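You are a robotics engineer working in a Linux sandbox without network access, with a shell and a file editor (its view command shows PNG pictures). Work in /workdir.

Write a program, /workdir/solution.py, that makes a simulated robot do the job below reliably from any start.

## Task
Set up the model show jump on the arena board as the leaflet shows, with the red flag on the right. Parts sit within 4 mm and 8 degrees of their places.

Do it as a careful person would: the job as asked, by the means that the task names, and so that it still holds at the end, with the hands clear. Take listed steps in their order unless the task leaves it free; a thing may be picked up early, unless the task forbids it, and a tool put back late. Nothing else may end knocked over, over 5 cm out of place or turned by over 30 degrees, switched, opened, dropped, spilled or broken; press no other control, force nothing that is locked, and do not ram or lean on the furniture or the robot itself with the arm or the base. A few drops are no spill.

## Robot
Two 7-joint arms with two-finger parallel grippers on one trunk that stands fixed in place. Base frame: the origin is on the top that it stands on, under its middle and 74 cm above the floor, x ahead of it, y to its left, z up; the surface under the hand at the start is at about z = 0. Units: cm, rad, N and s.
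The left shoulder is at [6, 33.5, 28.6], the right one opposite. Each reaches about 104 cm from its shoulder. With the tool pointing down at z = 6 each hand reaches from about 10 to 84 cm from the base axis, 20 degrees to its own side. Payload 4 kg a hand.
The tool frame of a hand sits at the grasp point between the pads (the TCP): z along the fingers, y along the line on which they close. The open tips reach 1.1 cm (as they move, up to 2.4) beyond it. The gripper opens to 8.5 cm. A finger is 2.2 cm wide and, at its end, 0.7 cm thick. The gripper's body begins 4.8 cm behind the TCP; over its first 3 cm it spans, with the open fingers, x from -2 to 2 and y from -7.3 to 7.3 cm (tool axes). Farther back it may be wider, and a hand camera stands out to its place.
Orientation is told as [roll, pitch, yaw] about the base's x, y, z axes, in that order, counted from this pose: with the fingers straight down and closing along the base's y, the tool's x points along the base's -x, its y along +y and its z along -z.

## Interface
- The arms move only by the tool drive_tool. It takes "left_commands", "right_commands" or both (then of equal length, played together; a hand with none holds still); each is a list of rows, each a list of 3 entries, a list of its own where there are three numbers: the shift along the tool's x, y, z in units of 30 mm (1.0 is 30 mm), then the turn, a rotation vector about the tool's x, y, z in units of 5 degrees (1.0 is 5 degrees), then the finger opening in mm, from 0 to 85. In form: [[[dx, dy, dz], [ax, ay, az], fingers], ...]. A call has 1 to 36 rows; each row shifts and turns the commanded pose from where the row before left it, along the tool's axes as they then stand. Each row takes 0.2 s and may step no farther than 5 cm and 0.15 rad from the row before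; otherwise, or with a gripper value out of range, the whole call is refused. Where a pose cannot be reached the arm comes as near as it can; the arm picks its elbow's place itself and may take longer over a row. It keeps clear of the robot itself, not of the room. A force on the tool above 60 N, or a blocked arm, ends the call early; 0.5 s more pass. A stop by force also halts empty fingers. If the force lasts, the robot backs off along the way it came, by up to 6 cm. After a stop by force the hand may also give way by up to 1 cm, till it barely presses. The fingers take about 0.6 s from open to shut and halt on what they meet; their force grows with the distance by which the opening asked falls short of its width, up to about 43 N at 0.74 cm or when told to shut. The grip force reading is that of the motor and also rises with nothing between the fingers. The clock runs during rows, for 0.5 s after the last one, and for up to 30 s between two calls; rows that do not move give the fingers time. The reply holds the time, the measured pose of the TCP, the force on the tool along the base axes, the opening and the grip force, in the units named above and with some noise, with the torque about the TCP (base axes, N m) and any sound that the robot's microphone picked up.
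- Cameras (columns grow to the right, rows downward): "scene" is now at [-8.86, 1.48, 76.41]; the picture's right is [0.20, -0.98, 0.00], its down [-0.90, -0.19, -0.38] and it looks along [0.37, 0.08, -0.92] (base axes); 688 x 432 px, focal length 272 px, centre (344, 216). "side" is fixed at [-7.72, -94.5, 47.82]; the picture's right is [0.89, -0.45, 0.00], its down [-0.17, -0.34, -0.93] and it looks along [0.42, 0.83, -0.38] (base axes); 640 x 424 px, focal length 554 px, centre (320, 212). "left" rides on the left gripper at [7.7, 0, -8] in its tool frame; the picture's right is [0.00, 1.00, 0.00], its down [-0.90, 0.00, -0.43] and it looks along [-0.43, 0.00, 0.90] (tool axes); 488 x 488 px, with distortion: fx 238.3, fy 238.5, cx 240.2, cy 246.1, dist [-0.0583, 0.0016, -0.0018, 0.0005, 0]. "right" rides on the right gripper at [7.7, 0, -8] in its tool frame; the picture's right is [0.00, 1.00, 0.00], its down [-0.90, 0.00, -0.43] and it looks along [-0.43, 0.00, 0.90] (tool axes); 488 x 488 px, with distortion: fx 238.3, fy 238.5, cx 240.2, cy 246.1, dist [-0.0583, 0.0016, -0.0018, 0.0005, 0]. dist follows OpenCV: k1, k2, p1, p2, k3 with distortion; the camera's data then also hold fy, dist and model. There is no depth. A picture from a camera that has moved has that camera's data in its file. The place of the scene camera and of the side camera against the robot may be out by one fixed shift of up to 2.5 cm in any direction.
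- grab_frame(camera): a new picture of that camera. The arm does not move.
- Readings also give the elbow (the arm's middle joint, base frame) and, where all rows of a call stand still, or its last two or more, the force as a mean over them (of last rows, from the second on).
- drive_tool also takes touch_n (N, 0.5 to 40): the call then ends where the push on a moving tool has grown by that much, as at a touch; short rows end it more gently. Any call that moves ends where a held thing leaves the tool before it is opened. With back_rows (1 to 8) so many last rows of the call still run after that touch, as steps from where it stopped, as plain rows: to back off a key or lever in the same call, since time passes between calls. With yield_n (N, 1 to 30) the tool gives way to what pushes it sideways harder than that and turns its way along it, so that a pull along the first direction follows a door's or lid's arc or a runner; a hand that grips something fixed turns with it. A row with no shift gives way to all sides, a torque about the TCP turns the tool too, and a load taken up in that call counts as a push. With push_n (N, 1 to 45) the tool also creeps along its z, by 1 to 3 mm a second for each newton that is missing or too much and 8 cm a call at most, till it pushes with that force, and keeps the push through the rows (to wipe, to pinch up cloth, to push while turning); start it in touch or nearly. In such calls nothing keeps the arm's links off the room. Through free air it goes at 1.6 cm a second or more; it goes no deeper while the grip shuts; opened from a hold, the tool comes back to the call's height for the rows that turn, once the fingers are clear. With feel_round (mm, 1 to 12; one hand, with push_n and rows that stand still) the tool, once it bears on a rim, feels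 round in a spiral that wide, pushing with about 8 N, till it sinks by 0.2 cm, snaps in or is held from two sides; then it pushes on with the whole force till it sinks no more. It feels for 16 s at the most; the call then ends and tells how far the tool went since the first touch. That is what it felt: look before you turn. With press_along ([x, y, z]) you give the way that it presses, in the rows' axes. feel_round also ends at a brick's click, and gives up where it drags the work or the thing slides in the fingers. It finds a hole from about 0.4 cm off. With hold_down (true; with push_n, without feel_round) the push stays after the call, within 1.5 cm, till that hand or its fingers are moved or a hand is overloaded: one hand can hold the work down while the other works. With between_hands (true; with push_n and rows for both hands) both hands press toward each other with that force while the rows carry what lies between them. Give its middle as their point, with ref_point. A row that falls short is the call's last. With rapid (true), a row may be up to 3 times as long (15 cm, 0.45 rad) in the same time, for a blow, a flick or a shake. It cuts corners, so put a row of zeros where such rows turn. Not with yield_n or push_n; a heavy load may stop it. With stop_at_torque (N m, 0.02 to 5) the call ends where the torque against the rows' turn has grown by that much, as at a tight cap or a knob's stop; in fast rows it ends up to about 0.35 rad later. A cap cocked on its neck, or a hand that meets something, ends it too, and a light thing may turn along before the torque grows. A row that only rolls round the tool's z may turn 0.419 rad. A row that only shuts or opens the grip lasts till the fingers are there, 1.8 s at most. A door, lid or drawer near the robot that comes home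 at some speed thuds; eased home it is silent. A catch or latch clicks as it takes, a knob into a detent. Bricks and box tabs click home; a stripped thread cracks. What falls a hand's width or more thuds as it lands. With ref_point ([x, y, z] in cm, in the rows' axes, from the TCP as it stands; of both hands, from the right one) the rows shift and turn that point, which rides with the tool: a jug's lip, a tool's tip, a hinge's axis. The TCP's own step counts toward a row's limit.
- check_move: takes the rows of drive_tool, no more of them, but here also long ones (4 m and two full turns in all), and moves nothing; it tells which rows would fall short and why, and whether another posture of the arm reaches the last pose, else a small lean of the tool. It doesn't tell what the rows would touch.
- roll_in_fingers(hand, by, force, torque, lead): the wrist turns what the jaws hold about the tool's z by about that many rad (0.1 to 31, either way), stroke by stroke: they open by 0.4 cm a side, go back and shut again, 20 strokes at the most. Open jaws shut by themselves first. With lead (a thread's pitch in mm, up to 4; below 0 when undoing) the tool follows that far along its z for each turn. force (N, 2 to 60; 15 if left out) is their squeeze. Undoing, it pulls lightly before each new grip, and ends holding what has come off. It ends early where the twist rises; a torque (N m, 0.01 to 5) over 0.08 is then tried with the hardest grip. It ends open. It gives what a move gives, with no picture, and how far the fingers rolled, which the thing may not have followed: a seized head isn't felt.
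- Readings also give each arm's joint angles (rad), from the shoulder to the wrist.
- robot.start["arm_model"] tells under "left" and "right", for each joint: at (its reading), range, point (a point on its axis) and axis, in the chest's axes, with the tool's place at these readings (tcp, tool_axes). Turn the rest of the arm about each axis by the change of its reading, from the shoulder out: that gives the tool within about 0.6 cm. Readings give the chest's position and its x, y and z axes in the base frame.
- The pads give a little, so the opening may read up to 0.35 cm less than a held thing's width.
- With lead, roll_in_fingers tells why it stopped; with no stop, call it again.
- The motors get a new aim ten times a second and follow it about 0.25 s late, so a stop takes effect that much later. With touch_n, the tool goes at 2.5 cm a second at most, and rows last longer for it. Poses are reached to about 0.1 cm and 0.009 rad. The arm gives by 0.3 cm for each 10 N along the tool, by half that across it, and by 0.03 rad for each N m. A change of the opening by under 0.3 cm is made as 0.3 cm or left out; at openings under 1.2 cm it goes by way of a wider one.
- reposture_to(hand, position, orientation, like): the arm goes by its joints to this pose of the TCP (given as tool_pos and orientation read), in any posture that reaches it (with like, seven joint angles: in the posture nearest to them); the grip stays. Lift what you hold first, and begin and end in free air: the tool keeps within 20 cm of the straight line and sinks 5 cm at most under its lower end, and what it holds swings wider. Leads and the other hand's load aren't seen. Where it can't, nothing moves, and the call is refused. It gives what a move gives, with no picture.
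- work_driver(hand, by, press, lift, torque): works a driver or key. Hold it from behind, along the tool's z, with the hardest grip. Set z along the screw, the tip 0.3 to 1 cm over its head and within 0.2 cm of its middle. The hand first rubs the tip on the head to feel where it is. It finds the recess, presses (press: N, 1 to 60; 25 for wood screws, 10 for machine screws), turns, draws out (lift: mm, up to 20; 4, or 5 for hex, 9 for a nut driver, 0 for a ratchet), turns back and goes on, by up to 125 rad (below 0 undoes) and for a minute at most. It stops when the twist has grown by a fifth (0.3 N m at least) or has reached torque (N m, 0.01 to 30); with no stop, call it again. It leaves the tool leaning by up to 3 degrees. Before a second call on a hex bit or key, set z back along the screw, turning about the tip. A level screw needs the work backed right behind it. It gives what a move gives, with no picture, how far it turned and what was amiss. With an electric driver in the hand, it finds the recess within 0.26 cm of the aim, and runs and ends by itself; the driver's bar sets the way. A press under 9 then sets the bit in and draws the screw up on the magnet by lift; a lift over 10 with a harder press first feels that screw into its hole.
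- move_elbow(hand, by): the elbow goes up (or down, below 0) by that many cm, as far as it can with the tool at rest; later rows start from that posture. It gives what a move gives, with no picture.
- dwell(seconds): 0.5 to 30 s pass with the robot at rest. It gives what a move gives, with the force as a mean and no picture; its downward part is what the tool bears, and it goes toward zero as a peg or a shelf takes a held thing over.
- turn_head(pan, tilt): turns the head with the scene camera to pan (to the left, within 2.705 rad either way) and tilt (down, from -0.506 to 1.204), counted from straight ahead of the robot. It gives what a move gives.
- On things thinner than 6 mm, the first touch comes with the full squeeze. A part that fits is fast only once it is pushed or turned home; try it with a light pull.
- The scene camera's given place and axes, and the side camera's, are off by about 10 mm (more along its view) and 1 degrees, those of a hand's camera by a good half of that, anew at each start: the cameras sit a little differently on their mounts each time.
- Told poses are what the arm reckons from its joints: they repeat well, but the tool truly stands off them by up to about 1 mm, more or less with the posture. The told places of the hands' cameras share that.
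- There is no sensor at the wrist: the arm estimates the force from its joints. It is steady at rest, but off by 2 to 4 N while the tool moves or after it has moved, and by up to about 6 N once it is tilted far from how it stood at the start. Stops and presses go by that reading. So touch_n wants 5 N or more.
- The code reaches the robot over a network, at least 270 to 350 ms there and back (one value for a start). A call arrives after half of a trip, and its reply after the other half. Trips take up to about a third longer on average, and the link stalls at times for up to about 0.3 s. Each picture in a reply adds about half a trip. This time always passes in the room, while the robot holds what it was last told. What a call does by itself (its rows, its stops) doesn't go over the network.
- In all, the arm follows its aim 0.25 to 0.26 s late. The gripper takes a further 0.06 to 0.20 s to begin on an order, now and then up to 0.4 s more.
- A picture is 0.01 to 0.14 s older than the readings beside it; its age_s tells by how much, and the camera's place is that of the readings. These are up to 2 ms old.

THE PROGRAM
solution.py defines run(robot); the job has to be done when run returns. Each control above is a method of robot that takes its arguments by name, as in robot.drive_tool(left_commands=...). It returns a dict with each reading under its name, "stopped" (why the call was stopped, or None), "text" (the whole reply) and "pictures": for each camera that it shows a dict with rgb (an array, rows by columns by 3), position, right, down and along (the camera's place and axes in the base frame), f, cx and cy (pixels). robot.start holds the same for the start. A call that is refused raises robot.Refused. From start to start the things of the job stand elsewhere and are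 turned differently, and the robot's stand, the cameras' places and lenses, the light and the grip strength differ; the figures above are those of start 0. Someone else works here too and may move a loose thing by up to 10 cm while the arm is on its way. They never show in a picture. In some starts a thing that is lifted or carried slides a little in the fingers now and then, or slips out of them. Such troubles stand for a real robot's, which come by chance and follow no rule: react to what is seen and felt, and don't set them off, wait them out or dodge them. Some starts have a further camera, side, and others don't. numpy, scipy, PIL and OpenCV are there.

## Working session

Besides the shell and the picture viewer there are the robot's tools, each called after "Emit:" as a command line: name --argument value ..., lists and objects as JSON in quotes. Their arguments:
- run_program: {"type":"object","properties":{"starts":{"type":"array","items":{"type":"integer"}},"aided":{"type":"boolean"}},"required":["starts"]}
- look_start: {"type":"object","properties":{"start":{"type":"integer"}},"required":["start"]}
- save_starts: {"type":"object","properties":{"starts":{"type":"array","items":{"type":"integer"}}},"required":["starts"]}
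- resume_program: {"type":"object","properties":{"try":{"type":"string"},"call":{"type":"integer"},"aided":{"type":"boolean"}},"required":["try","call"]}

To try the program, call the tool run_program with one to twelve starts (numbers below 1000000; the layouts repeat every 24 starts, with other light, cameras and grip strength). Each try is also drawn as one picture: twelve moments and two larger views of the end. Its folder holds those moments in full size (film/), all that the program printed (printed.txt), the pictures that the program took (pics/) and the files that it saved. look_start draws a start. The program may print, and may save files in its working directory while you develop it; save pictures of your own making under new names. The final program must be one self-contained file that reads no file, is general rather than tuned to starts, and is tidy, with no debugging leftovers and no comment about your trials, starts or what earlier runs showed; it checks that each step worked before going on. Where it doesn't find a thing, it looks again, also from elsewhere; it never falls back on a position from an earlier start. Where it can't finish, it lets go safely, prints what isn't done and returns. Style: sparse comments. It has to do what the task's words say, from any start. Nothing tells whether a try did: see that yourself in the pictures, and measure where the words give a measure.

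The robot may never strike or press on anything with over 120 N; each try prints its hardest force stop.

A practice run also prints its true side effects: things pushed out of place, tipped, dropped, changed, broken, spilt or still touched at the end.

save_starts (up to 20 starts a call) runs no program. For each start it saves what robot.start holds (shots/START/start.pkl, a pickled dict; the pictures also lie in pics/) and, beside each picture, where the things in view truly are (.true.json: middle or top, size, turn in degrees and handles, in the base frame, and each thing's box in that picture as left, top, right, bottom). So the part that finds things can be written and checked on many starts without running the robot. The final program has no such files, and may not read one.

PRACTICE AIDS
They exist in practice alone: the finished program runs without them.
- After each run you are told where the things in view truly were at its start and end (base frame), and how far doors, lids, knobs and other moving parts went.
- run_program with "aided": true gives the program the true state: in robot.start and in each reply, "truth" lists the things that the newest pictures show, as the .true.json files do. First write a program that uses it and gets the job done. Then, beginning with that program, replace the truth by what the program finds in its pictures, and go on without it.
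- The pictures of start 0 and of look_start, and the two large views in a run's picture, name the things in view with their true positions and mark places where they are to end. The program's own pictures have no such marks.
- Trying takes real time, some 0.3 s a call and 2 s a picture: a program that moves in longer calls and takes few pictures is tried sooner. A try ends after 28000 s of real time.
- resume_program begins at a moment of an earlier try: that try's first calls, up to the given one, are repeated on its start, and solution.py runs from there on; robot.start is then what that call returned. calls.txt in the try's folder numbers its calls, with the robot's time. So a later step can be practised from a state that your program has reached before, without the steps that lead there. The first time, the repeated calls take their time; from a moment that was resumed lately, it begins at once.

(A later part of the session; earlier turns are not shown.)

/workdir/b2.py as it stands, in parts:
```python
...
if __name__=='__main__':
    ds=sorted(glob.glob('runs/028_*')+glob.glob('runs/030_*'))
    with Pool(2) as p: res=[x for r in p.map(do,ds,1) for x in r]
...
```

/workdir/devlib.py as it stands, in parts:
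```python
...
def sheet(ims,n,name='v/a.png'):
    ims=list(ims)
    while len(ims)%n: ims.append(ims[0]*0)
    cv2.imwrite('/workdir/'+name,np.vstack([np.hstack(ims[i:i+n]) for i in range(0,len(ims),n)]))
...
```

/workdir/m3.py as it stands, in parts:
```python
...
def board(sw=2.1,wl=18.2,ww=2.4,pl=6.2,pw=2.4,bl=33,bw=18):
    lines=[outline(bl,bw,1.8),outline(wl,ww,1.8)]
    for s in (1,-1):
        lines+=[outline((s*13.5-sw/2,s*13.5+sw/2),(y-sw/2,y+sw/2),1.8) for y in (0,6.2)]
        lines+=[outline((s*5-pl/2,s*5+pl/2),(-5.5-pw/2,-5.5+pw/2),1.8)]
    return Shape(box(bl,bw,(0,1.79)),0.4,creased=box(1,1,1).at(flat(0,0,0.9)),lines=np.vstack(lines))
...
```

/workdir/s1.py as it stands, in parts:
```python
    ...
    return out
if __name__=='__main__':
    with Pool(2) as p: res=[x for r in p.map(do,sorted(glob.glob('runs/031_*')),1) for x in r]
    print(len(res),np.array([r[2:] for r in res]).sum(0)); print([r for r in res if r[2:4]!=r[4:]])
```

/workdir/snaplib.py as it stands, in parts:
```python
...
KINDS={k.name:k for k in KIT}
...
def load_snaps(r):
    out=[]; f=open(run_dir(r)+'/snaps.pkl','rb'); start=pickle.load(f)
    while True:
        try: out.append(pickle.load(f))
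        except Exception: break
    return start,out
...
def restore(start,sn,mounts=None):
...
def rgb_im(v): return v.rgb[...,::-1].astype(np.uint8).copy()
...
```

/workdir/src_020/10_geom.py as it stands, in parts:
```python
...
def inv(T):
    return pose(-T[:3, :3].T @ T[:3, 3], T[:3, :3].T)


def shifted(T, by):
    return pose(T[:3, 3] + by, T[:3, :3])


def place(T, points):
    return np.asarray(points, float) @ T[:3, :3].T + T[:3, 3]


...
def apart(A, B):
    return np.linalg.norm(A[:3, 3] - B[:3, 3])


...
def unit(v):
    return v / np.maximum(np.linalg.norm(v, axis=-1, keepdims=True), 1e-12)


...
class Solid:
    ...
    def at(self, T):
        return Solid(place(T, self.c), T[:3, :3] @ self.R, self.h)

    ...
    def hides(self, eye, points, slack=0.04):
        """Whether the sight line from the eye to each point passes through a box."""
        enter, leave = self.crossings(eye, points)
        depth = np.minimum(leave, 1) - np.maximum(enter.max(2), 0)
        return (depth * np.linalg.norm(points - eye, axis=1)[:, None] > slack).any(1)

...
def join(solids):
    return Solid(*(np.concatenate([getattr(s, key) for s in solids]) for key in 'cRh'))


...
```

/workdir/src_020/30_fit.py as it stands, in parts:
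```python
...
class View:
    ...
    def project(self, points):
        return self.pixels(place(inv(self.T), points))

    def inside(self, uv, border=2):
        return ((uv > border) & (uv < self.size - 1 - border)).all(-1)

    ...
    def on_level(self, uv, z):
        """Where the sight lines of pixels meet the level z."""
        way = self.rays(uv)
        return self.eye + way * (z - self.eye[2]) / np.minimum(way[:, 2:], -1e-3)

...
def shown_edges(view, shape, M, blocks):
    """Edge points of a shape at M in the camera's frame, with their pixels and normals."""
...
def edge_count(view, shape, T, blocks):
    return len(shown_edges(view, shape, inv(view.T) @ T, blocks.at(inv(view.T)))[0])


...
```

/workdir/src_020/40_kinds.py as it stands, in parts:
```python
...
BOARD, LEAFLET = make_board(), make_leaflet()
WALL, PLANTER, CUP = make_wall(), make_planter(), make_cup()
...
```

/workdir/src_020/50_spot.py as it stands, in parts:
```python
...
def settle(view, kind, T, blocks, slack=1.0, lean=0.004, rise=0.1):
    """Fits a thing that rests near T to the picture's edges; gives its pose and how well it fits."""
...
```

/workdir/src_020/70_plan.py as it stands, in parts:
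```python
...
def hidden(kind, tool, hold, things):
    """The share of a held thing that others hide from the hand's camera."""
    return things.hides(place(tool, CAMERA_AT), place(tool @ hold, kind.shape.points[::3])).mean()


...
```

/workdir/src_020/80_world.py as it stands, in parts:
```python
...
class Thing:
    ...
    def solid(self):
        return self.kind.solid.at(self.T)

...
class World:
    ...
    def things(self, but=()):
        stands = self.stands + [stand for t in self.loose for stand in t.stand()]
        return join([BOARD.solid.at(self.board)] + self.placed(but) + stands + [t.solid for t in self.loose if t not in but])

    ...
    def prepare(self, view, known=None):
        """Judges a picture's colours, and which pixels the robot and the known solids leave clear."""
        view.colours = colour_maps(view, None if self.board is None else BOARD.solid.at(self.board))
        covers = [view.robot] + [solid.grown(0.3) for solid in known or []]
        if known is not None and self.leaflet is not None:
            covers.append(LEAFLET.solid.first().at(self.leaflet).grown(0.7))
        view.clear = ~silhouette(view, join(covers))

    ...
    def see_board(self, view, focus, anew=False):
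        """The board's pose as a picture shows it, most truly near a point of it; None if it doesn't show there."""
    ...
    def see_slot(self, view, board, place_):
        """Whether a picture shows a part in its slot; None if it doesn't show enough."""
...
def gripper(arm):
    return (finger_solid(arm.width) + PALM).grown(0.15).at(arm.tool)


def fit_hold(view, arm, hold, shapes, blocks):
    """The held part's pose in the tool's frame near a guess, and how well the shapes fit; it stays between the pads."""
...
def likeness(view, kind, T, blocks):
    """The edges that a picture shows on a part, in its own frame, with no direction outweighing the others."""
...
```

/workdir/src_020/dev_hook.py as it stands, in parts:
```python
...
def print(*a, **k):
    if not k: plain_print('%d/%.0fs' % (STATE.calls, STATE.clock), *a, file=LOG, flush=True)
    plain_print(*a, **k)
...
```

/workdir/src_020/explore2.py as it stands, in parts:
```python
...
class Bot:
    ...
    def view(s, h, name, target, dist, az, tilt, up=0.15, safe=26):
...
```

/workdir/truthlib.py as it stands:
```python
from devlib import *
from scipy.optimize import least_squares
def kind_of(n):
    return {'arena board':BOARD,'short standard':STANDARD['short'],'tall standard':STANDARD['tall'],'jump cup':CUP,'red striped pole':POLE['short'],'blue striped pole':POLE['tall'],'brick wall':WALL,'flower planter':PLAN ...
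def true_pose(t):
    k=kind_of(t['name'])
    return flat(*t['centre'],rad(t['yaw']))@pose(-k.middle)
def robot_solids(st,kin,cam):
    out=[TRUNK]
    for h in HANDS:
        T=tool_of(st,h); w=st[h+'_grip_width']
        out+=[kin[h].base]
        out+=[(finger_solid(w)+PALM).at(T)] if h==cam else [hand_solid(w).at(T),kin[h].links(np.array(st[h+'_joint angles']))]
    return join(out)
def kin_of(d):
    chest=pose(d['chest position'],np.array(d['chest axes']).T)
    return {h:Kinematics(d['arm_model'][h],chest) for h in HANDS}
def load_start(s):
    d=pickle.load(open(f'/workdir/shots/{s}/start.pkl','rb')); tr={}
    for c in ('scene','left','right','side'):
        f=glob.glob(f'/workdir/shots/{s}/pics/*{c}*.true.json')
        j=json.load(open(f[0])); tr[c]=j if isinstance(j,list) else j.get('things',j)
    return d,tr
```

```bash
cd /workdir && export OMP_NUM_THREADS=1 && grep "PIC\|see_slot" runs/036_start1219/log.txt | sed -n 10,26p | cut -c1-150; grep "see_slot" runs/036_start1219/log.txt | tail -22 | cut -c1-120; cat > h22.py <<'E'
from snaplib import *
start,sn=load_snaps('runs/036_start1219'); ims=[]
idx=[i for i,s in enumerate(sn) if 39<s['call']<66]
for i in idx:
    job,arm,v=restore(start,sn[i]); im=rgb_im(v); w=job.world
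    cv2.putText(im,'%d %s'%(i,sn[i]['where'][-1]),(5,20),0,0.6,(255,0,255),2)
    ims.append(im)
sheet(ims,4)
E
python h22.py
```

```text
28/86s PIC 9 right persist>calibrate>look_from
38/107s PIC 10 scene _run_code><module>>survey
40/132s PIC 11 right _run_code><module>>approach
44/142s PIC 12 right <module>>take>study
47/151s PIC 13 right <module>>fit_in>sight_slot
49/154s PIC 14 right fit_in>poise>sight_slot
55/168s PIC 15 right recover>set_aside>put_down
60/180s PIC 16 right recover>set_aside>put_down
62/188s PIC 17 right inspect>look_at>look_from
62/188s see_slot ('the wall', True) (0.0s)
64/192s PIC 18 right inspect>look_at>look_from
64/192s see_slot ('the wall', True) (0.0s)
66/198s PIC 19 right _run_code><module>>approach
70/207s PIC 20 right <module>>take>study
73/218s PIC 21 right <module>>fit_in>sight_slot
75/221s PIC 22 right fit_in>poise>sight_slot
77/226s PIC 23 right fit_in>seat>sight_slot
227/577s see_slot ('the cup on the left short standard', True) (0.0s)
244/618s see_slot ('the cup on the right short standard', True) (0.0s)
261/663s see_slot ('the cup on the right tall standard', True) (0.0s)
283/717s see_slot ('the red pole', True) (0.0s)
306/766s see_slot ('the blue pole', True) (0.0s)
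329/823s see_slot ('the red flag', True) (0.0s)
346/862s see_slot ('the white flag', True) (0.0s)
351/874s see_slot ('the wall', True) (0.0s)
351/874s see_slot ('the right planter', True) (0.1s)
351/874s see_slot ('the left planter', True) (0.1s)
351/874s see_slot ('the right short standard', True) (0.0s)
351/874s see_slot ('the left short standard', True) (0.0s)
351/874s see_slot ('the right tall standard', True) (0.1s)
351/874s see_slot ('the left tall standard', True) (0.1s)
351/874s see_slot ('the cup on the right short standard', True) (0.0s)
351/874s see_slot ('the cup on the left short standard', True) (0.0s)
351/874s see_slot ('the cup on the right tall standard', True) (0.0s)
351/874s see_slot ('the cup on the left tall standard', True) (0.0s)
351/874s see_slot ('the red pole', True) (0.0s)
351/874s see_slot ('the blue pole', True) (0.0s)
351/874s see_slot ('the red flag', True) (0.0s)
351/874s see_slot ('the white flag', True) (0.0s)
```

View /workdir/v/a.png

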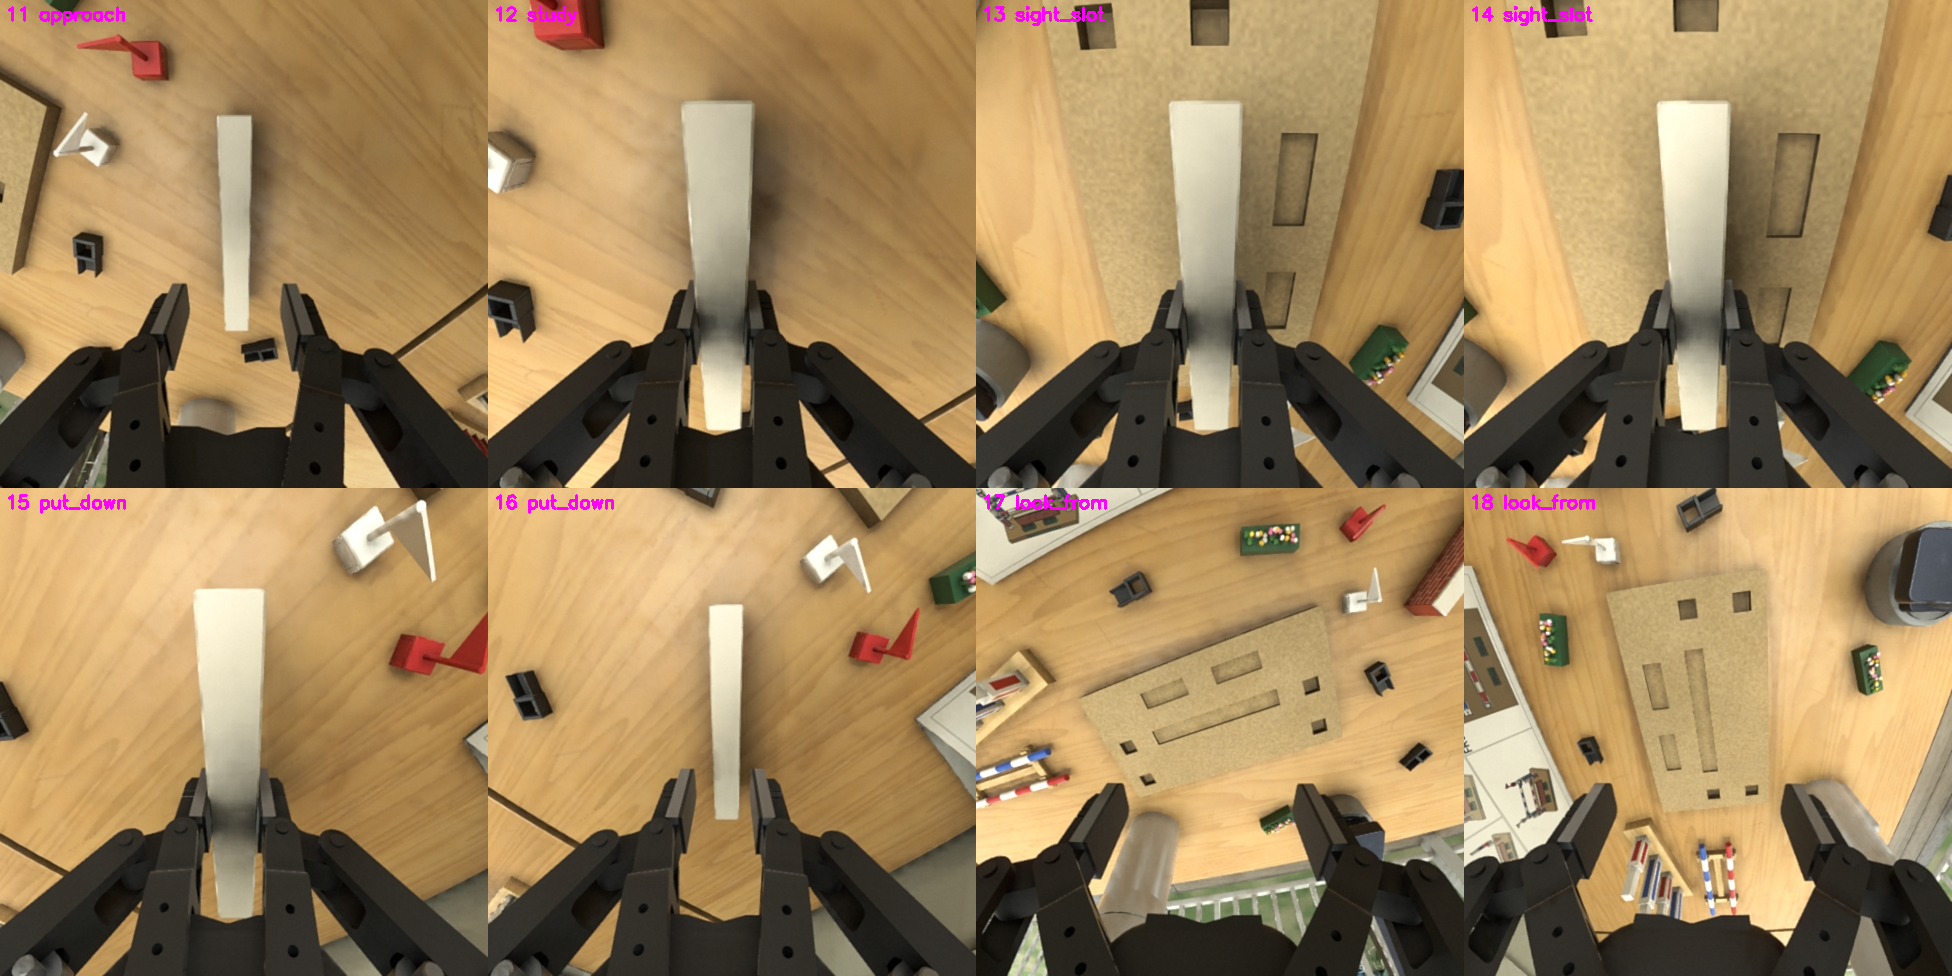

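```bash
cd /workdir && cat src/30_fit.py
```

```text
# ---------------------------------------------------------------- pictures and edge fitting

def nudge(x):
    return pose(x[:3], spin(x[3:6]))


class View:
    """A picture with its camera: told is the pose as given, T the pose as calibrated."""

    def __init__(self, picture, mount=np.eye(4)):
        axes = np.column_stack([picture[key] for key in ('right', 'down', 'along')])
        self.told = pose(picture['position'], Rotation.from_matrix(axes).as_matrix())
        self.T = self.told @ mount
        self.f = np.array([picture['f'], picture.get('fy', picture['f'])], float)
        self.centre = np.array([picture['cx'], picture['cy']], float)
        self.dist = np.array(picture.get('dist', np.zeros(5)), float)
        self.rgb = np.ascontiguousarray(picture['rgb'][..., :3], dtype=np.float32)
        self.size = np.array(self.rgb.shape[1::-1])
        self.tone = cv2.GaussianBlur(self.rgb, (0, 0), 0.6)
        self.robot = None

    @property
    def eye(self):
        return self.T[:3, 3]

    def pixels(self, p):
        """Pixels of points given in the camera's frame."""
        k1, k2, p1, p2, k3 = self.dist
        depth = np.maximum(p[..., 2], 0.1 * np.hypot(p[..., 0], p[..., 1]) + 1e-3)
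        x, y = p[..., 0] / depth, p[..., 1] / depth
        r = np.minimum(x * x + y * y, 3.0)
        scale = 1 + r * (k1 + r * (k2 + r * k3))
        return np.stack([x * scale + 2 * p1 * x * y + p2 * (r + 2 * x * x),
                         y * scale + p1 * (r + 2 * y * y) + 2 * p2 * x * y], -1) * self.f + self.centre

    def project(self, points):
        return self.pixels(place(inv(self.T), points))

    def inside(self, uv, border=2):
        return ((uv > border) & (uv < self.size - 1 - border)).all(-1)

    def rays(self, uv):
        K = np.array([[self.f[0], 0, self.centre[0]], [0, self.f[1], self.centre[1]], [0, 0, 1]])
        xy = cv2.undistortPoints(np.reshape(uv, (-1, 1, 2)).astype(float), K, self.dist)[:, 0]
        return np.column_stack([xy, np.ones(len(xy))]) @ self.T[:3, :3].T

    def on_level(self, uv, z):
        """Where the sight lines of pixels meet the level z."""
        way = self.rays(uv)
        return self.eye + way * (z - self.eye[2]) / np.minimum(way[:, 2:], -1e-3)

    def sample(self, image, uv):
        uv = np.asarray(uv, np.float32)
        grid = uv.reshape(len(uv), -1, 2)
        out = cv2.remap(image, grid[..., 0], grid[..., 1], cv2.INTER_LINEAR, borderMode=cv2.BORDER_REPLICATE)
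        return out.reshape(uv.shape[:-1] + image.shape[2:])

    def contrast(self):
        """The tone's slope at each pixel, as the entries xx, xy and yy of a tensor whose trace nears 1 on edges."""
        dx, dy = (cv2.Sobel(self.tone, cv2.CV_32F, *order) / 8 for order in ((1, 0), (0, 1)))
        J = np.dstack([(a * b).sum(2) for a, b in ((dx, dx), (dx, dy), (dy, dy))])
        return J / (J[..., :1] + J[..., 2:] + 0.3 * (self.tone.mean(2, keepdims=True) + 15))


def outline(x, y, z):
    """The four sides of a level rectangle."""
    c = box(x, y, (z, z)).corners()[0, [0, 2, 6, 4]]
    return np.stack([c, np.roll(c, -1, 0)], 1)


def box_lines(solid):
    pairs = [(i, i + k) for i in range(8) for k in (1, 2, 4) if not i & k]
    return solid.corners()[:, pairs].reshape(-1, 2, 3)


class Shape:
    """What a thing looks like: its solid, points on its creases and paint lines, and round rods."""

    def __init__(self, solid, step, creased=None, lines=(), rods=()):
        self.solid, self.step, self.rods = solid, step, rods
        p, t = self.spread(box_lines(solid if creased is None else creased))
        side = unit(np.cross(t, np.where(np.abs(t[:, 2:]) > 0.9, X, Z)))
        other = np.cross(t, side)
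        filled = sum(solid.holds(p + 0.02 * (a * side + b * other)).astype(int)
                     for a in (1, -1) for b in (1, -1))
        p, t = p[filled % 2 == 1], t[filled % 2 == 1]
        if len(lines):
            p, t = (np.vstack(both) for both in zip((p, t), self.spread(np.array(lines, float))))
        self.points, self.tangents = p, t

    def spread(self, lines):
        p, t = [np.zeros((0, 3))], [np.zeros((0, 3))]
        for a, b in lines:
            length = np.linalg.norm(b - a)
            n = max(1, int(length / self.step))
            p.append(a + np.outer((np.arange(n) + 1) / (n + 1), b - a))
            t.append(np.tile((b - a) / length, (n, 1)))
        return np.vstack(p), np.vstack(t)

    def edges(self, eye):
        """Edge points and their directions that show from an eye in the thing's own frame."""
        lines = []
        for a, b, radius in self.rods:
            a, b = np.array(a, float), np.array(b, float)
            side = radius * unit(np.cross(b - a, eye - a))
            lines += [(a + side, b + side), (a - side, b - side)]
        p, t = self.spread(lines)
        p, t = np.vstack([self.points, p]), np.vstack([self.tangents, t])
        shows = ~self.solid.hides(eye, p)
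        return p[shows], t[shows]


class Edges:
    """Points on edges with their directions, on a solid that may hide them."""

    def __init__(self, solid, points, tangents):
        self.solid, self.points, self.tangents = solid, points, tangents

    def edges(self, eye):
        shows = ~self.solid.hides(eye, self.points)
        return self.points[shows], self.tangents[shows]


def thinned(shares):
    """An even choice of entries, each with its share."""
    return np.arange(len(shares)) * 0.618 % 1 < shares


def shown_edges(view, shape, M, blocks):
    """Edge points of a shape at M in the camera's frame, with their pixels and normals."""
    p, t = shape.edges(inv(M)[:3, 3])
    seen = place(M, p)
    uv = view.pixels(seen)
    along = view.pixels(place(M, p + 0.05 * t)) - uv
    keep = view.inside(uv, 4) & (seen[:, 2] > 2)
    keep &= np.linalg.norm(along, axis=1) * seen[:, 2] > 0.01 * view.f[0]
    if blocks is not None and keep.any():
        keep[keep] = ~blocks.hides(np.zeros(3), seen[keep])
    return p[keep], uv[keep], unit(along[keep])[:, ::-1] * [1, -1]


def edge_count(view, shape, T, blocks):
    return len(shown_edges(view, shape, inv(view.T) @ T, blocks.at(inv(view.T)))[0])


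def edges_across(view, uv, normal, reach):
    """How far along each pixel's normal the picture's edge lies, within about reach pixels, and its strength."""
    if not len(uv):
        return np.zeros(0), np.zeros(0)
    along = normal[:, ::-1] * [1, -1]
    steps = np.arange(-2 * np.ceil(reach) - 4, 2 * np.ceil(reach) + 5) / 2
    line = uv[:, None] + steps[:, None] * normal[:, None]
    profile = sum(view.sample(view.tone, line + k * along[:, None]) for k in (-1.2, 0, 1.2)) / 3
    slope = np.linalg.norm(profile[:, 2:] - profile[:, :-2], axis=2)
    slope *= 10 / np.sqrt(profile.mean((1, 2)) + 15)[:, None]
    before, here, after, steps = slope[:, :-2], slope[:, 1:-1], slope[:, 2:], steps[2:-2]
    merit = np.sqrt(here) * ((here >= before) & (here > after)) * np.exp(-(steps / reach) ** 2)
    rows, best = np.arange(len(uv)), merit.argmax(1)
    a, b, c = before[rows, best], here[rows, best], after[rows, best]
    off = steps[best] + np.clip(0.25 * (a - c) / np.minimum(a - 2 * b + c, -1e-6), -0.5, 0.5)
    return off, np.where(merit[rows, best] > 0, b, 0)


def match_edges(view, shape, M, blocks, reach):
    """The picture's edge across each of a shape's edge points; weak or crowded ones weigh less."""
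    p, uv, normal = shown_edges(view, shape, M, blocks)
    off, strength = edges_across(view, uv, normal, reach)
    weight = np.clip((strength - 4) / 14, 0, 1)
    if reach < 3:
        d = uv[None] - uv[:, None]
        across, along = (np.abs((d * way[:, None]).sum(2)) for way in (normal, normal[:, ::-1] * [1, -1]))
        crowd = (along < 4) & (across > 0.3) & (across < 2.8) & (np.abs(normal @ normal.T) > 0.9)
        weight = weight * np.where(crowd.any(1) & isinstance(shape, Shape), 0.15, 1)
    return SimpleNamespace(p=p, uv=uv + off[:, None] * normal, normal=normal, weight=weight, off=off, strength=strength)


def sweep(view, shape, T, blocks, pivot, shifts, axis, most):
    """T after the shift and the turn, in a pivot's frame, that lay most of a shape's edges on the picture's."""
    points, _, normal = shown_edges(view, shape, inv(view.T) @ T, blocks.at(inv(view.T)))
    if not len(points):
        return T
    points, contrast = place(inv(pivot) @ T, points), view.contrast()
    products = np.column_stack([normal[:, 0] ** 2, 2 * normal.prod(1), normal[:, 1] ** 2])
    step = 0.12 / max(np.linalg.norm(np.cross(points, axis), axis=1).max(), 3)
    options = []
    for turn in step * np.arange(-int(most / step), int(most / step) + 1):
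        uv = view.pixels(place(inv(view.T) @ pivot, shifts[:, None] + points @ spin(axis * turn).T).astype('f'))
        far = np.linalg.norm(shifts, axis=1) + 5 * abs(turn)
        merits = (view.sample(contrast, uv) * products).sum(2).mean(1) - 0.03 * far - 0.04 * np.minimum(far / 0.3, 1)
        options.append((merits.max(), pose(shifts[merits.argmax()], spin(axis * turn))))
    return pivot @ max(options, key=lambda option: option[0])[1] @ inv(pivot) @ T


def fit_edges(sights, poses, sigma, reaches):
    """Fits parameters x, with spread sigma about 0, so that the shapes' edges meet the pictures'.

    Each sight is (view, shape, blocking solid or None); poses(x) gives each one's pose in its camera.
    """
    sigma = np.asarray(sigma, float)
    sights = [(v, s, None if b is None else b.at(inv(v.T))) for v, s, b in sights]
    x, H = np.zeros(len(sigma)), np.eye(len(sigma))
    for reach in reaches:
        found = [match_edges(v, s, M, b, reach) for (v, s, b), M in zip(sights, poses(x * sigma))]
        weight = np.concatenate([m.weight for m in found])

        def miss(x):
            return np.concatenate([((v.pixels(place(M, m.p)) - m.uv) * m.normal).sum(1)
                                   for (v, _, _), M, m in zip(sights, poses(x * sigma), found)])

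        r = miss(x)
        J = np.column_stack([(miss(x + 1e-4 * e) - r) / 1e-4 for e in np.eye(len(x))])
        step = np.zeros(len(x))
        for _ in range(5):
            w = weight / (1 + ((r + J @ step) / (0.3 * reach)) ** 2) ** 2 / max(1, reach / 2)
            H = J.T @ (w[:, None] * J) + np.eye(len(x))
            step = -np.linalg.solve(H, J.T @ (w * r) + x)
        x += step
    hits = [(np.abs(m.off) < 0.9) * np.clip((m.strength - 4) / 6, 0, 1) for m in found]
    return SimpleNamespace(x=x * sigma, spread=np.sqrt(np.diag(np.linalg.inv(H))) * sigma, found=found,
                           count=[len(h) for h in hits], score=[h.sum() / max(len(h), 8) for h in hits])
```

```bash
cd /workdir && export OMP_NUM_THREADS=1 && cat > h23.py <<'E'
from snaplib import *
start,sn=load_snaps('runs/036_start1219'); ims=[]
job,arm,v=restore(start,sn[12]); hold=sn[13]['arms']['right']['hold']; others=job.world.things([t for t in job.world.loose if t.kind is WALL])
like=likeness(v,WALL,arm.tool@hold,gripper(arm)+others)
def show(v,arm,shape,hold,blocks):
    M=inv(v.T)@arm.tool@hold; pts,uv=shown_edges(v,shape,M,blocks.at(inv(v.T)))[:2]
    im=cv2.resize(rgb_im(v)[80:450,170:310],None,fx=3,fy=3,interpolation=cv2.INTER_CUBIC)
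    for u in uv: cv2.circle(im,(int((u[0]-170+.5)*3),int((u[1]-80+.5)*3)),1,(255,0,0),-1)
    return im
for i in (12,13,14):
    job,arm,v=restore(start,sn[i]); b=gripper(arm)
    for sh in (like,WALL.shape):
        h,s=fit_hold(v,arm,hold,[sh],b); print(i,round(s,2)); ims.append(show(v,arm,sh,h,b))
cv2.imwrite('v/a.png',np.hstack(ims[:4]))
E
python h23.py
```

```text
12 0.95
12 0.45
13 0.42
13 0.79
14 0.39
14 0.92
```

View /workdir/v/a.png

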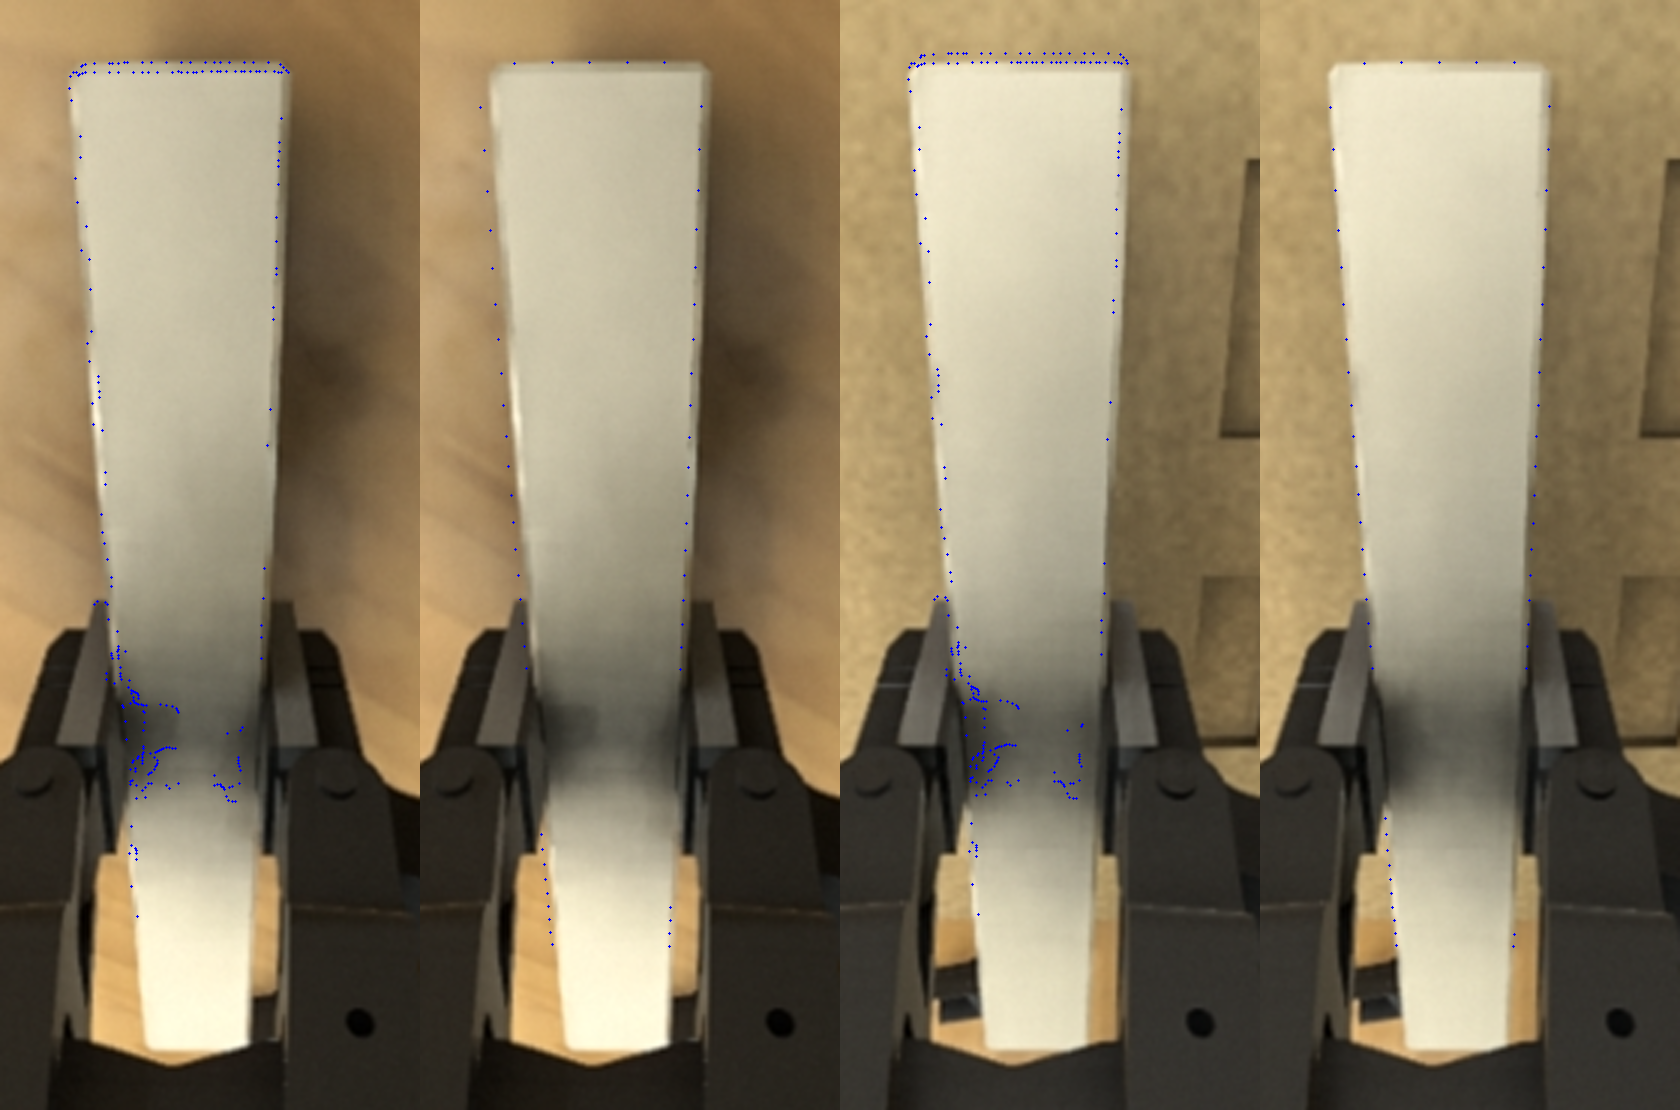

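```bash
cd /workdir && export OMP_NUM_THREADS=1 && cat > s3.py <<'E'
"""see_slot: edges and colours for filled and empty slots"""
from snaplib import *
from multiprocessing import Pool
def colour_share(view,kind,T,blocks):
    points=place(T,kind.points+0.03*unit(kind.areas))
    area=np.maximum((unit(view.eye-points)*(kind.areas@T[:3,:3].T)).sum(1),0)*~(blocks+kind.shape.solid.at(T)).hides(view.eye,points)
    uv=view.project(points); area=area*view.inside(uv)
    u,v=np.rint(np.clip(uv,0,view.size-1)).astype(int).T
    return (area*view.colours[v,u,kind.colours]).sum()/max(area.sum(),1e-6),area.sum()
def do(d):
    start,sn=load_snaps(d); out=[]
    for i,s in enumerate(sn):
        if s['cam']=='scene' or s['leaflet'] is None or i<11 or s['arms'][s['cam']]['load'] or not ('inspect' in s['where'] or s['where'][-1] in('fit_in','look_from')): continue
        job,arm,v=restore(start,s); w=job.world
        if '1219' in d: w.slots[0].filled=False
        focus=place(inv(w.board),v.on_level(v.centre,5)[0]); board=w.see_board(v,focus)
        if board is None: continue
        w.prepare(v)
        for p in w.slots:
            kind,T=p.kind,board@p.at
            blocks=join([v.robot]+[x.kind.solid.at(board@x.at) for x in w.slots if x.filled and x is not p])+BOARD.solid.at(board)
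            if edge_count(v,kind.shape,T,blocks)<25: continue
            found,score=settle(v,kind,T,blocks,0.3,0.01)
            out.append((d[5:],i,p.name,kind.name,p.filled,w.see_slot(v,board,p),score,*colour_share(v,kind,found,blocks),'inspect' in s['where'] or s['where'][-1]=='fit_in'))
    return out
if __name__=='__main__':
    ds=sorted(glob.glob('runs/031_*')+glob.glob('runs/036_*')+glob.glob('runs/028_*'))
    with Pool(2) as p: res=[x for r in p.map(do,ds,1) for x in r]
    pickle.dump(res,open('v/s3.pkl','wb'))
E
time python s3.py; cat > s4.py <<'E'
import pickle,numpy as np
res=pickle.load(open('v/s3.pkl','rb'))
for k in sorted({r[3] for r in res}):
    for f in (True,False):
        a=np.array([r[5:9] for r in res if r[3]==k and r[4]==f],float); yes=a[a[:,0]>0]
        print('%-15s filled %d n %4d yes %.3f'%(k,f,len(a),a[:,0].mean()),'colour all',np.percentile(a[:,2],[0,1,5,50] if f else [50,95,99,100]).round(2),'of yes',np.percentile(yes[:,2],[0,1,5,50] if f else [50,95,100]).round(2) if len(yes) else '')
E
python s4.py
```

```text
blue pole       filled 1 n  161 yes 1.000 colour all [0. 0. 0. 0.] of yes [0. 0. 0. 0.]
blue pole       filled 0 n  506 yes 0.045 colour all [0. 0. 0. 0.] of yes [0. 0. 0.]
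cup             filled 1 n  943 yes 0.995 colour all [0.   0.3  0.42 0.7 ] of yes [0.   0.3  0.43 0.7 ]
cup             filled 0 n 1066 yes 0.035 colour all [0.   0.1  0.27 0.92] of yes [0.   0.11 0.41]
planter         filled 1 n 1174 yes 0.998 colour all [0.56 0.65 0.71 0.82] of yes [0.56 0.65 0.71 0.82]
planter         filled 0 n  214 yes 0.121 colour all [0.01 0.13 0.18 0.18] of yes [0.01 0.08 0.08]
red flag        filled 1 n   84 yes 1.000 colour all [0.96 0.98 0.99 1.  ] of yes [0.96 0.98 0.99 1.  ]
red flag        filled 0 n  274 yes 0.011 colour all [0.   0.02 0.16 0.31] of yes [0. 0. 0.]
red pole        filled 1 n  195 yes 1.000 colour all [0. 0. 0. 0.] of yes [0. 0. 0. 0.]
red pole        filled 0 n  544 yes 0.044 colour all [0.   0.   0.64 1.  ] of yes [0.   0.   0.04]
short standard  filled 1 n  771 yes 0.996 colour all [0.   0.25 0.44 0.81] of yes [0.   0.28 0.45 0.81]
short standard  filled 0 n  409 yes 0.020 colour all [0.   0.13 0.39 0.69] of yes [0.   0.03 0.04]
tall standard   filled 1 n  680 yes 0.996 colour all [0.   0.38 0.51 0.94] of yes [0.   0.39 0.51 0.94]
tall standard   filled 0 n  408 yes 0.022 colour all [0.   0.14 0.47 0.59] of yes [0. 0. 0.]
wall            filled 1 n  670 yes 1.000 colour all [0.03 0.76 0.85 0.95] of yes [0.03 0.76 0.85 0.95]
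wall            filled 0 n   82 yes 0.207 colour all [0.   0.04 0.16 0.24] of yes [0.   0.04 0.04]
white flag      filled 1 n   71 yes 0.986 colour all [0.54 0.67 0.76 0.99] of yes [0.54 0.67 0.76 0.99]
white flag      filled 0 n  252 yes 0.032 colour all [0.45 0.92 0.99 1.  ] of yes [0.79 0.95 0.98]
real	8m3.007s
user	15m44.437s
sys	0m3.514s
```

```bash
cd /workdir && export OMP_NUM_THREADS=1 && sed -i 's/\*~(blocks+kind.shape.solid.at(T)).hides(view.eye,points)/*~blocks.hides(view.eye,points)/; s/+glob.glob(.runs\/028_\*.)//' s3.py && time python s3.py && python s4.py && python - <<'E'
import pickle,numpy as np
res=pickle.load(open('v/s3.pkl','rb'))
for r in sorted([r for r in res if r[4] and r[5]],key=lambda r:r[7])[:25]: print(r[:3],np.round(r[6:9],2),r[9])
print([ (r[:3],np.round(r[6:9],2).tolist()) for r in res if not r[4] and r[5] and r[7]>0.15])
E
```

```text
blue pole       filled 1 n  111 yes 1.000 colour all [0.9  0.94 0.96 1.  ] of yes [0.9  0.94 0.96 1.  ]
blue pole       filled 0 n  327 yes 0.040 colour all [0.   0.21 0.41 0.58] of yes [0.   0.11 0.21]
cup             filled 1 n  590 yes 0.992 colour all [0.   0.3  0.42 0.69] of yes [0.   0.33 0.42 0.69]
cup             filled 0 n  707 yes 0.038 colour all [0.   0.1  0.31 0.92] of yes [0.   0.16 0.44]
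planter         filled 1 n  742 yes 1.000 colour all [0.57 0.64 0.71 0.81] of yes [0.57 0.64 0.71 0.81]
planter         filled 0 n  151 yes 0.106 colour all [0.01 0.13 0.15 0.18] of yes [0.01 0.08 0.08]
red flag        filled 1 n   57 yes 1.000 colour all [0.96 0.98 0.99 1.  ] of yes [0.96 0.98 0.99 1.  ]
red flag        filled 0 n  174 yes 0.017 colour all [0.   0.03 0.19 0.29] of yes [0. 0. 0.]
red pole        filled 1 n  133 yes 1.000 colour all [0.94 0.95 0.99 1.  ] of yes [0.94 0.95 0.99 1.  ]
red pole        filled 0 n  345 yes 0.046 colour all [0.24 0.52 0.6  0.63] of yes [0.03 0.61 0.61]
short standard  filled 1 n  483 yes 0.998 colour all [0.12 0.31 0.45 0.8 ] of yes [0.12 0.31 0.45 0.8 ]
short standard  filled 0 n  276 yes 0.022 colour all [0.   0.13 0.34 0.7 ] of yes [0.01 0.04 0.04]
tall standard   filled 1 n  428 yes 0.995 colour all [0.   0.33 0.5  0.94] of yes [0.   0.36 0.5  0.94]
tall standard   filled 0 n  266 yes 0.019 colour all [0.   0.13 0.37 0.56] of yes [0. 0. 0.]
wall            filled 1 n  418 yes 1.000 colour all [0.03 0.77 0.85 0.95] of yes [0.03 0.77 0.85 0.95]
wall            filled 0 n   67 yes 0.224 colour all [0.   0.04 0.17 0.24] of yes [0.   0.04 0.04]
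white flag      filled 1 n   47 yes 1.000 colour all [0.55 0.64 0.78 0.99] of yes [0.55 0.64 0.78 0.99]
white flag      filled 0 n  165 yes 0.018 colour all [0.44 0.91 0.99 1.  ] of yes [0.84 0.86 0.86]
('031_start1110', 116, 'the cup on the right short standard') [0.85 0.   0.66] True
('036_start1201', 94, 'the cup on the left short standard') [0.81 0.   0.57] True
('036_start1201', 96, 'the right tall standard') [0.85 0.   0.  ] False
('036_start1201', 106, 'the wall') [0.77 0.03 0.41] False
('036_start1212', 102, 'the right short standard') [0.77 0.12 2.06] True
('036_start1209', 104, 'the right tall standard') [0.9  0.16 6.46] True
('036_start1207', 94, 'the cup on the right short standard') [0.61 0.16 3.9 ] True
('036_start1211', 90, 'the cup on the left short standard') [0.72 0.17 0.31] True
('031_start1120', 103, 'the right short standard') [0.84 0.26 5.02] False
('036_start1201', 103, 'the cup on the right tall standard') [0.54 0.29 0.66] False
('031_start1106', 76, 'the left short standard') [ 0.89  0.29 15.84] True
('036_start1205', 126, 'the right short standard') [0.75 0.3  4.19] True
('036_start1103', 102, 'the right short standard') [0.83 0.3  2.06] True
('031_start1110', 110, 'the cup on the right short standard') [0.79 0.3  3.74] True
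('036_start1210', 86, 'the left tall standard') [0.93 0.3  8.64] True
('031_start1106', 116, 'the left short standard') [ 0.92  0.31 10.22] True
('036_start1200', 106, 'the right tall standard') [0.9  0.32 4.87] True
('031_start1107', 102, 'the left short standard') [0.64 0.32 8.11] True
('036_start1205', 127, 'the left short standard') [0.89 0.33 7.44] True
('036_start1205', 115, 'the cup on the right tall standard') [0.81 0.33 3.77] True
('031_start1107', 102, 'the cup on the left tall standard') [0.84 0.34 1.37] True
('036_start1205', 103, 'the cup on the left short standard') [0.59 0.34 2.08] True
('031_start1106', 122, 'the left short standard') [0.87 0.35 5.61] True
('031_start1118', 158, 'the cup on the right short standard') [0.78 0.35 3.78] True
('036_start1200', 106, 'the cup on the left tall standard') [0.89 0.35 1.18] True
[(('031_start1106', 76, 'the white flag'), [0.55, 0.86, 4.11]), (('031_start1112', 54, 'the red pole'), [0.49, 0.59, 5.68]), (('031_start1118', 23, 'the red pole'), [0.74, 0.61, 3.95]), (('031_start1118', 24, 'the cup on the right short standard'), [0.52, 0.44, 2.09]), (('031_start1118', 95, 'the cup on the right short standard'), [0.48, 0.19, 3.96]), (('031_start1119', 76, 'the red pole'), [0.46, 0.6, 5.73]), (('036_start1103', 78, 'the red pole'), [0.56, 0.49, 7.14]), (('036_start1200', 14, 'the blue pole'), [0.5, 0.21, 7.51]), (('036_start1201', 58, 'the red pole'), [0.46, 0.56, 6.14]), (('036_start1201', 113, 'the white flag'), [0.64, 0.84, 3.64]), (('036_start1207', 64, 'the red pole'), [0.47, 0.61, 5.98])]
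real	5m6.478s
user	9m59.669s
sys	0m2.699s
```

```bash
cd /workdir && export OMP_NUM_THREADS=1 && cat > s5.py <<'E'
"""grip-time fit from lateral starts; bare-shape fit in later pictures"""
from snaplib import *
from multiprocessing import Pool
def do(d):
    start,sn=load_snaps(d); out=[]
    for i,s in enumerate(sn[:-1]):
        n=sn[i+1]
        if s['where'][-1]!='study' or n['cam']!=s['cam'] or not n['arms'][s['cam']]['load']: continue
        kind=KINDS[n['arms'][s['cam']]['load']]; hold=n['arms'][s['cam']]['hold']
        job,arm,v=restore(start,s); w=job.world
        me=min((t for t in w.loose if t.kind is kind),key=lambda t:apart(t.T,arm.tool@hold),default=None)
        others=w.things([me])
        if hidden(kind,arm.tool,hold,others)>0.45: continue
        fits=[fit_hold(v,arm,shifted(hold,y*Y),[kind.shape],gripper(arm)+others) for y in (0,0.1,-0.1)]
        j=int(np.argmax([f[1] for f in fits])); dy=(place(fits[j][0],kind.middle)-place(fits[0][0],kind.middle))[1]
        job,arm,v=restore(start,n); later=[fit_hold(v,arm,f[0],[kind.shape],gripper(arm)+job.world.things()) for f in (fits[0],fits[j])]
        out.append((d[5:],i,kind.name,fits[0][1],fits[j][1],dy,later[0][1],later[1][1],(place(later[0][0],kind.middle)-place(fits[0][0],kind.middle))[1]))
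    return out
if __name__=='__main__':
    ds=sorted(glob.glob('runs/031_*')+glob.glob('runs/036_*')+glob.glob('runs/028_*'))
    with Pool(2) as p: res=[x for r in p.map(do,ds,1) for x in r]
    for k in sorted({r[2] for r in res}):
        a=np.array([r[3:] for r in res if r[2]==k]); print('%-15s'%k,len(a),'grip',np.percentile(a[:,0],[0,5,50]).round(2),'best',np.percentile(a[:,1],[0,5,50]).round(2),'later bare',np.percentile(a[:,3],[0,5,50]).round(2))
    for r in res:
        if r[4]>r[3]+0.12: print(r[:3],np.round(r[3:],2))
E
time python s5.py
```

```text
blue pole       35 grip [0.81 0.89 0.95] best [0.81 0.9  0.96] later bare [0.68 0.75 0.9 ]
cup             153 grip [0.43 0.55 0.7 ] best [0.48 0.56 0.7 ] later bare [0.29 0.48 0.68]
planter         73 grip [0.46 0.56 0.73] best [0.49 0.57 0.73] later bare [0.14 0.48 0.75]
red flag        36 grip [0.53 0.58 0.86] best [0.53 0.77 0.87] later bare [0.43 0.5  0.81]
red pole        35 grip [0.7  0.73 0.9 ] best [0.73 0.73 0.92] later bare [0.59 0.69 0.87]
short standard  20 grip [0.69 0.76 0.89] best [0.69 0.76 0.89] later bare [0.67 0.8  0.96]
tall standard   70 grip [0.72 0.83 0.92] best [0.72 0.83 0.92] later bare [0.74 0.88 0.97]
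wall            35 grip [0.45 0.65 0.84] best [0.65 0.69 0.86] later bare [0.17 0.6  0.79]
white flag      36 grip [0.36 0.49 0.82] best [0.43 0.67 0.84] later bare [0.4  0.46 0.75]
('028_start118', 115, 'white flag') [ 0.4   0.77  0.19  0.46  0.7  -0.03]
('031_start1107', 98, 'red flag') [ 0.59  0.86  0.18  0.54  0.93 -0.02]
('031_start1108', 99, 'red flag') [0.67 0.84 0.1  0.64 0.8  0.02]
('031_start1108', 105, 'white flag') [0.64 0.89 0.11 0.84 0.85 0.06]
('036_start1200', 102, 'red flag') [ 0.54  0.88  0.09  0.58  0.94 -0.  ]
('036_start1200', 108, 'white flag') [0.52 0.91 0.09 0.87 0.85 0.09]
('036_start1217', 103, 'white flag') [ 0.56  0.91  0.1   0.59  0.89 -0.02]
('036_start1219', 12, 'wall') [0.45 0.91 0.09 0.79 0.81 0.06]
real	1m10.574s
user	2m14.444s
sys	0m1.185s
```

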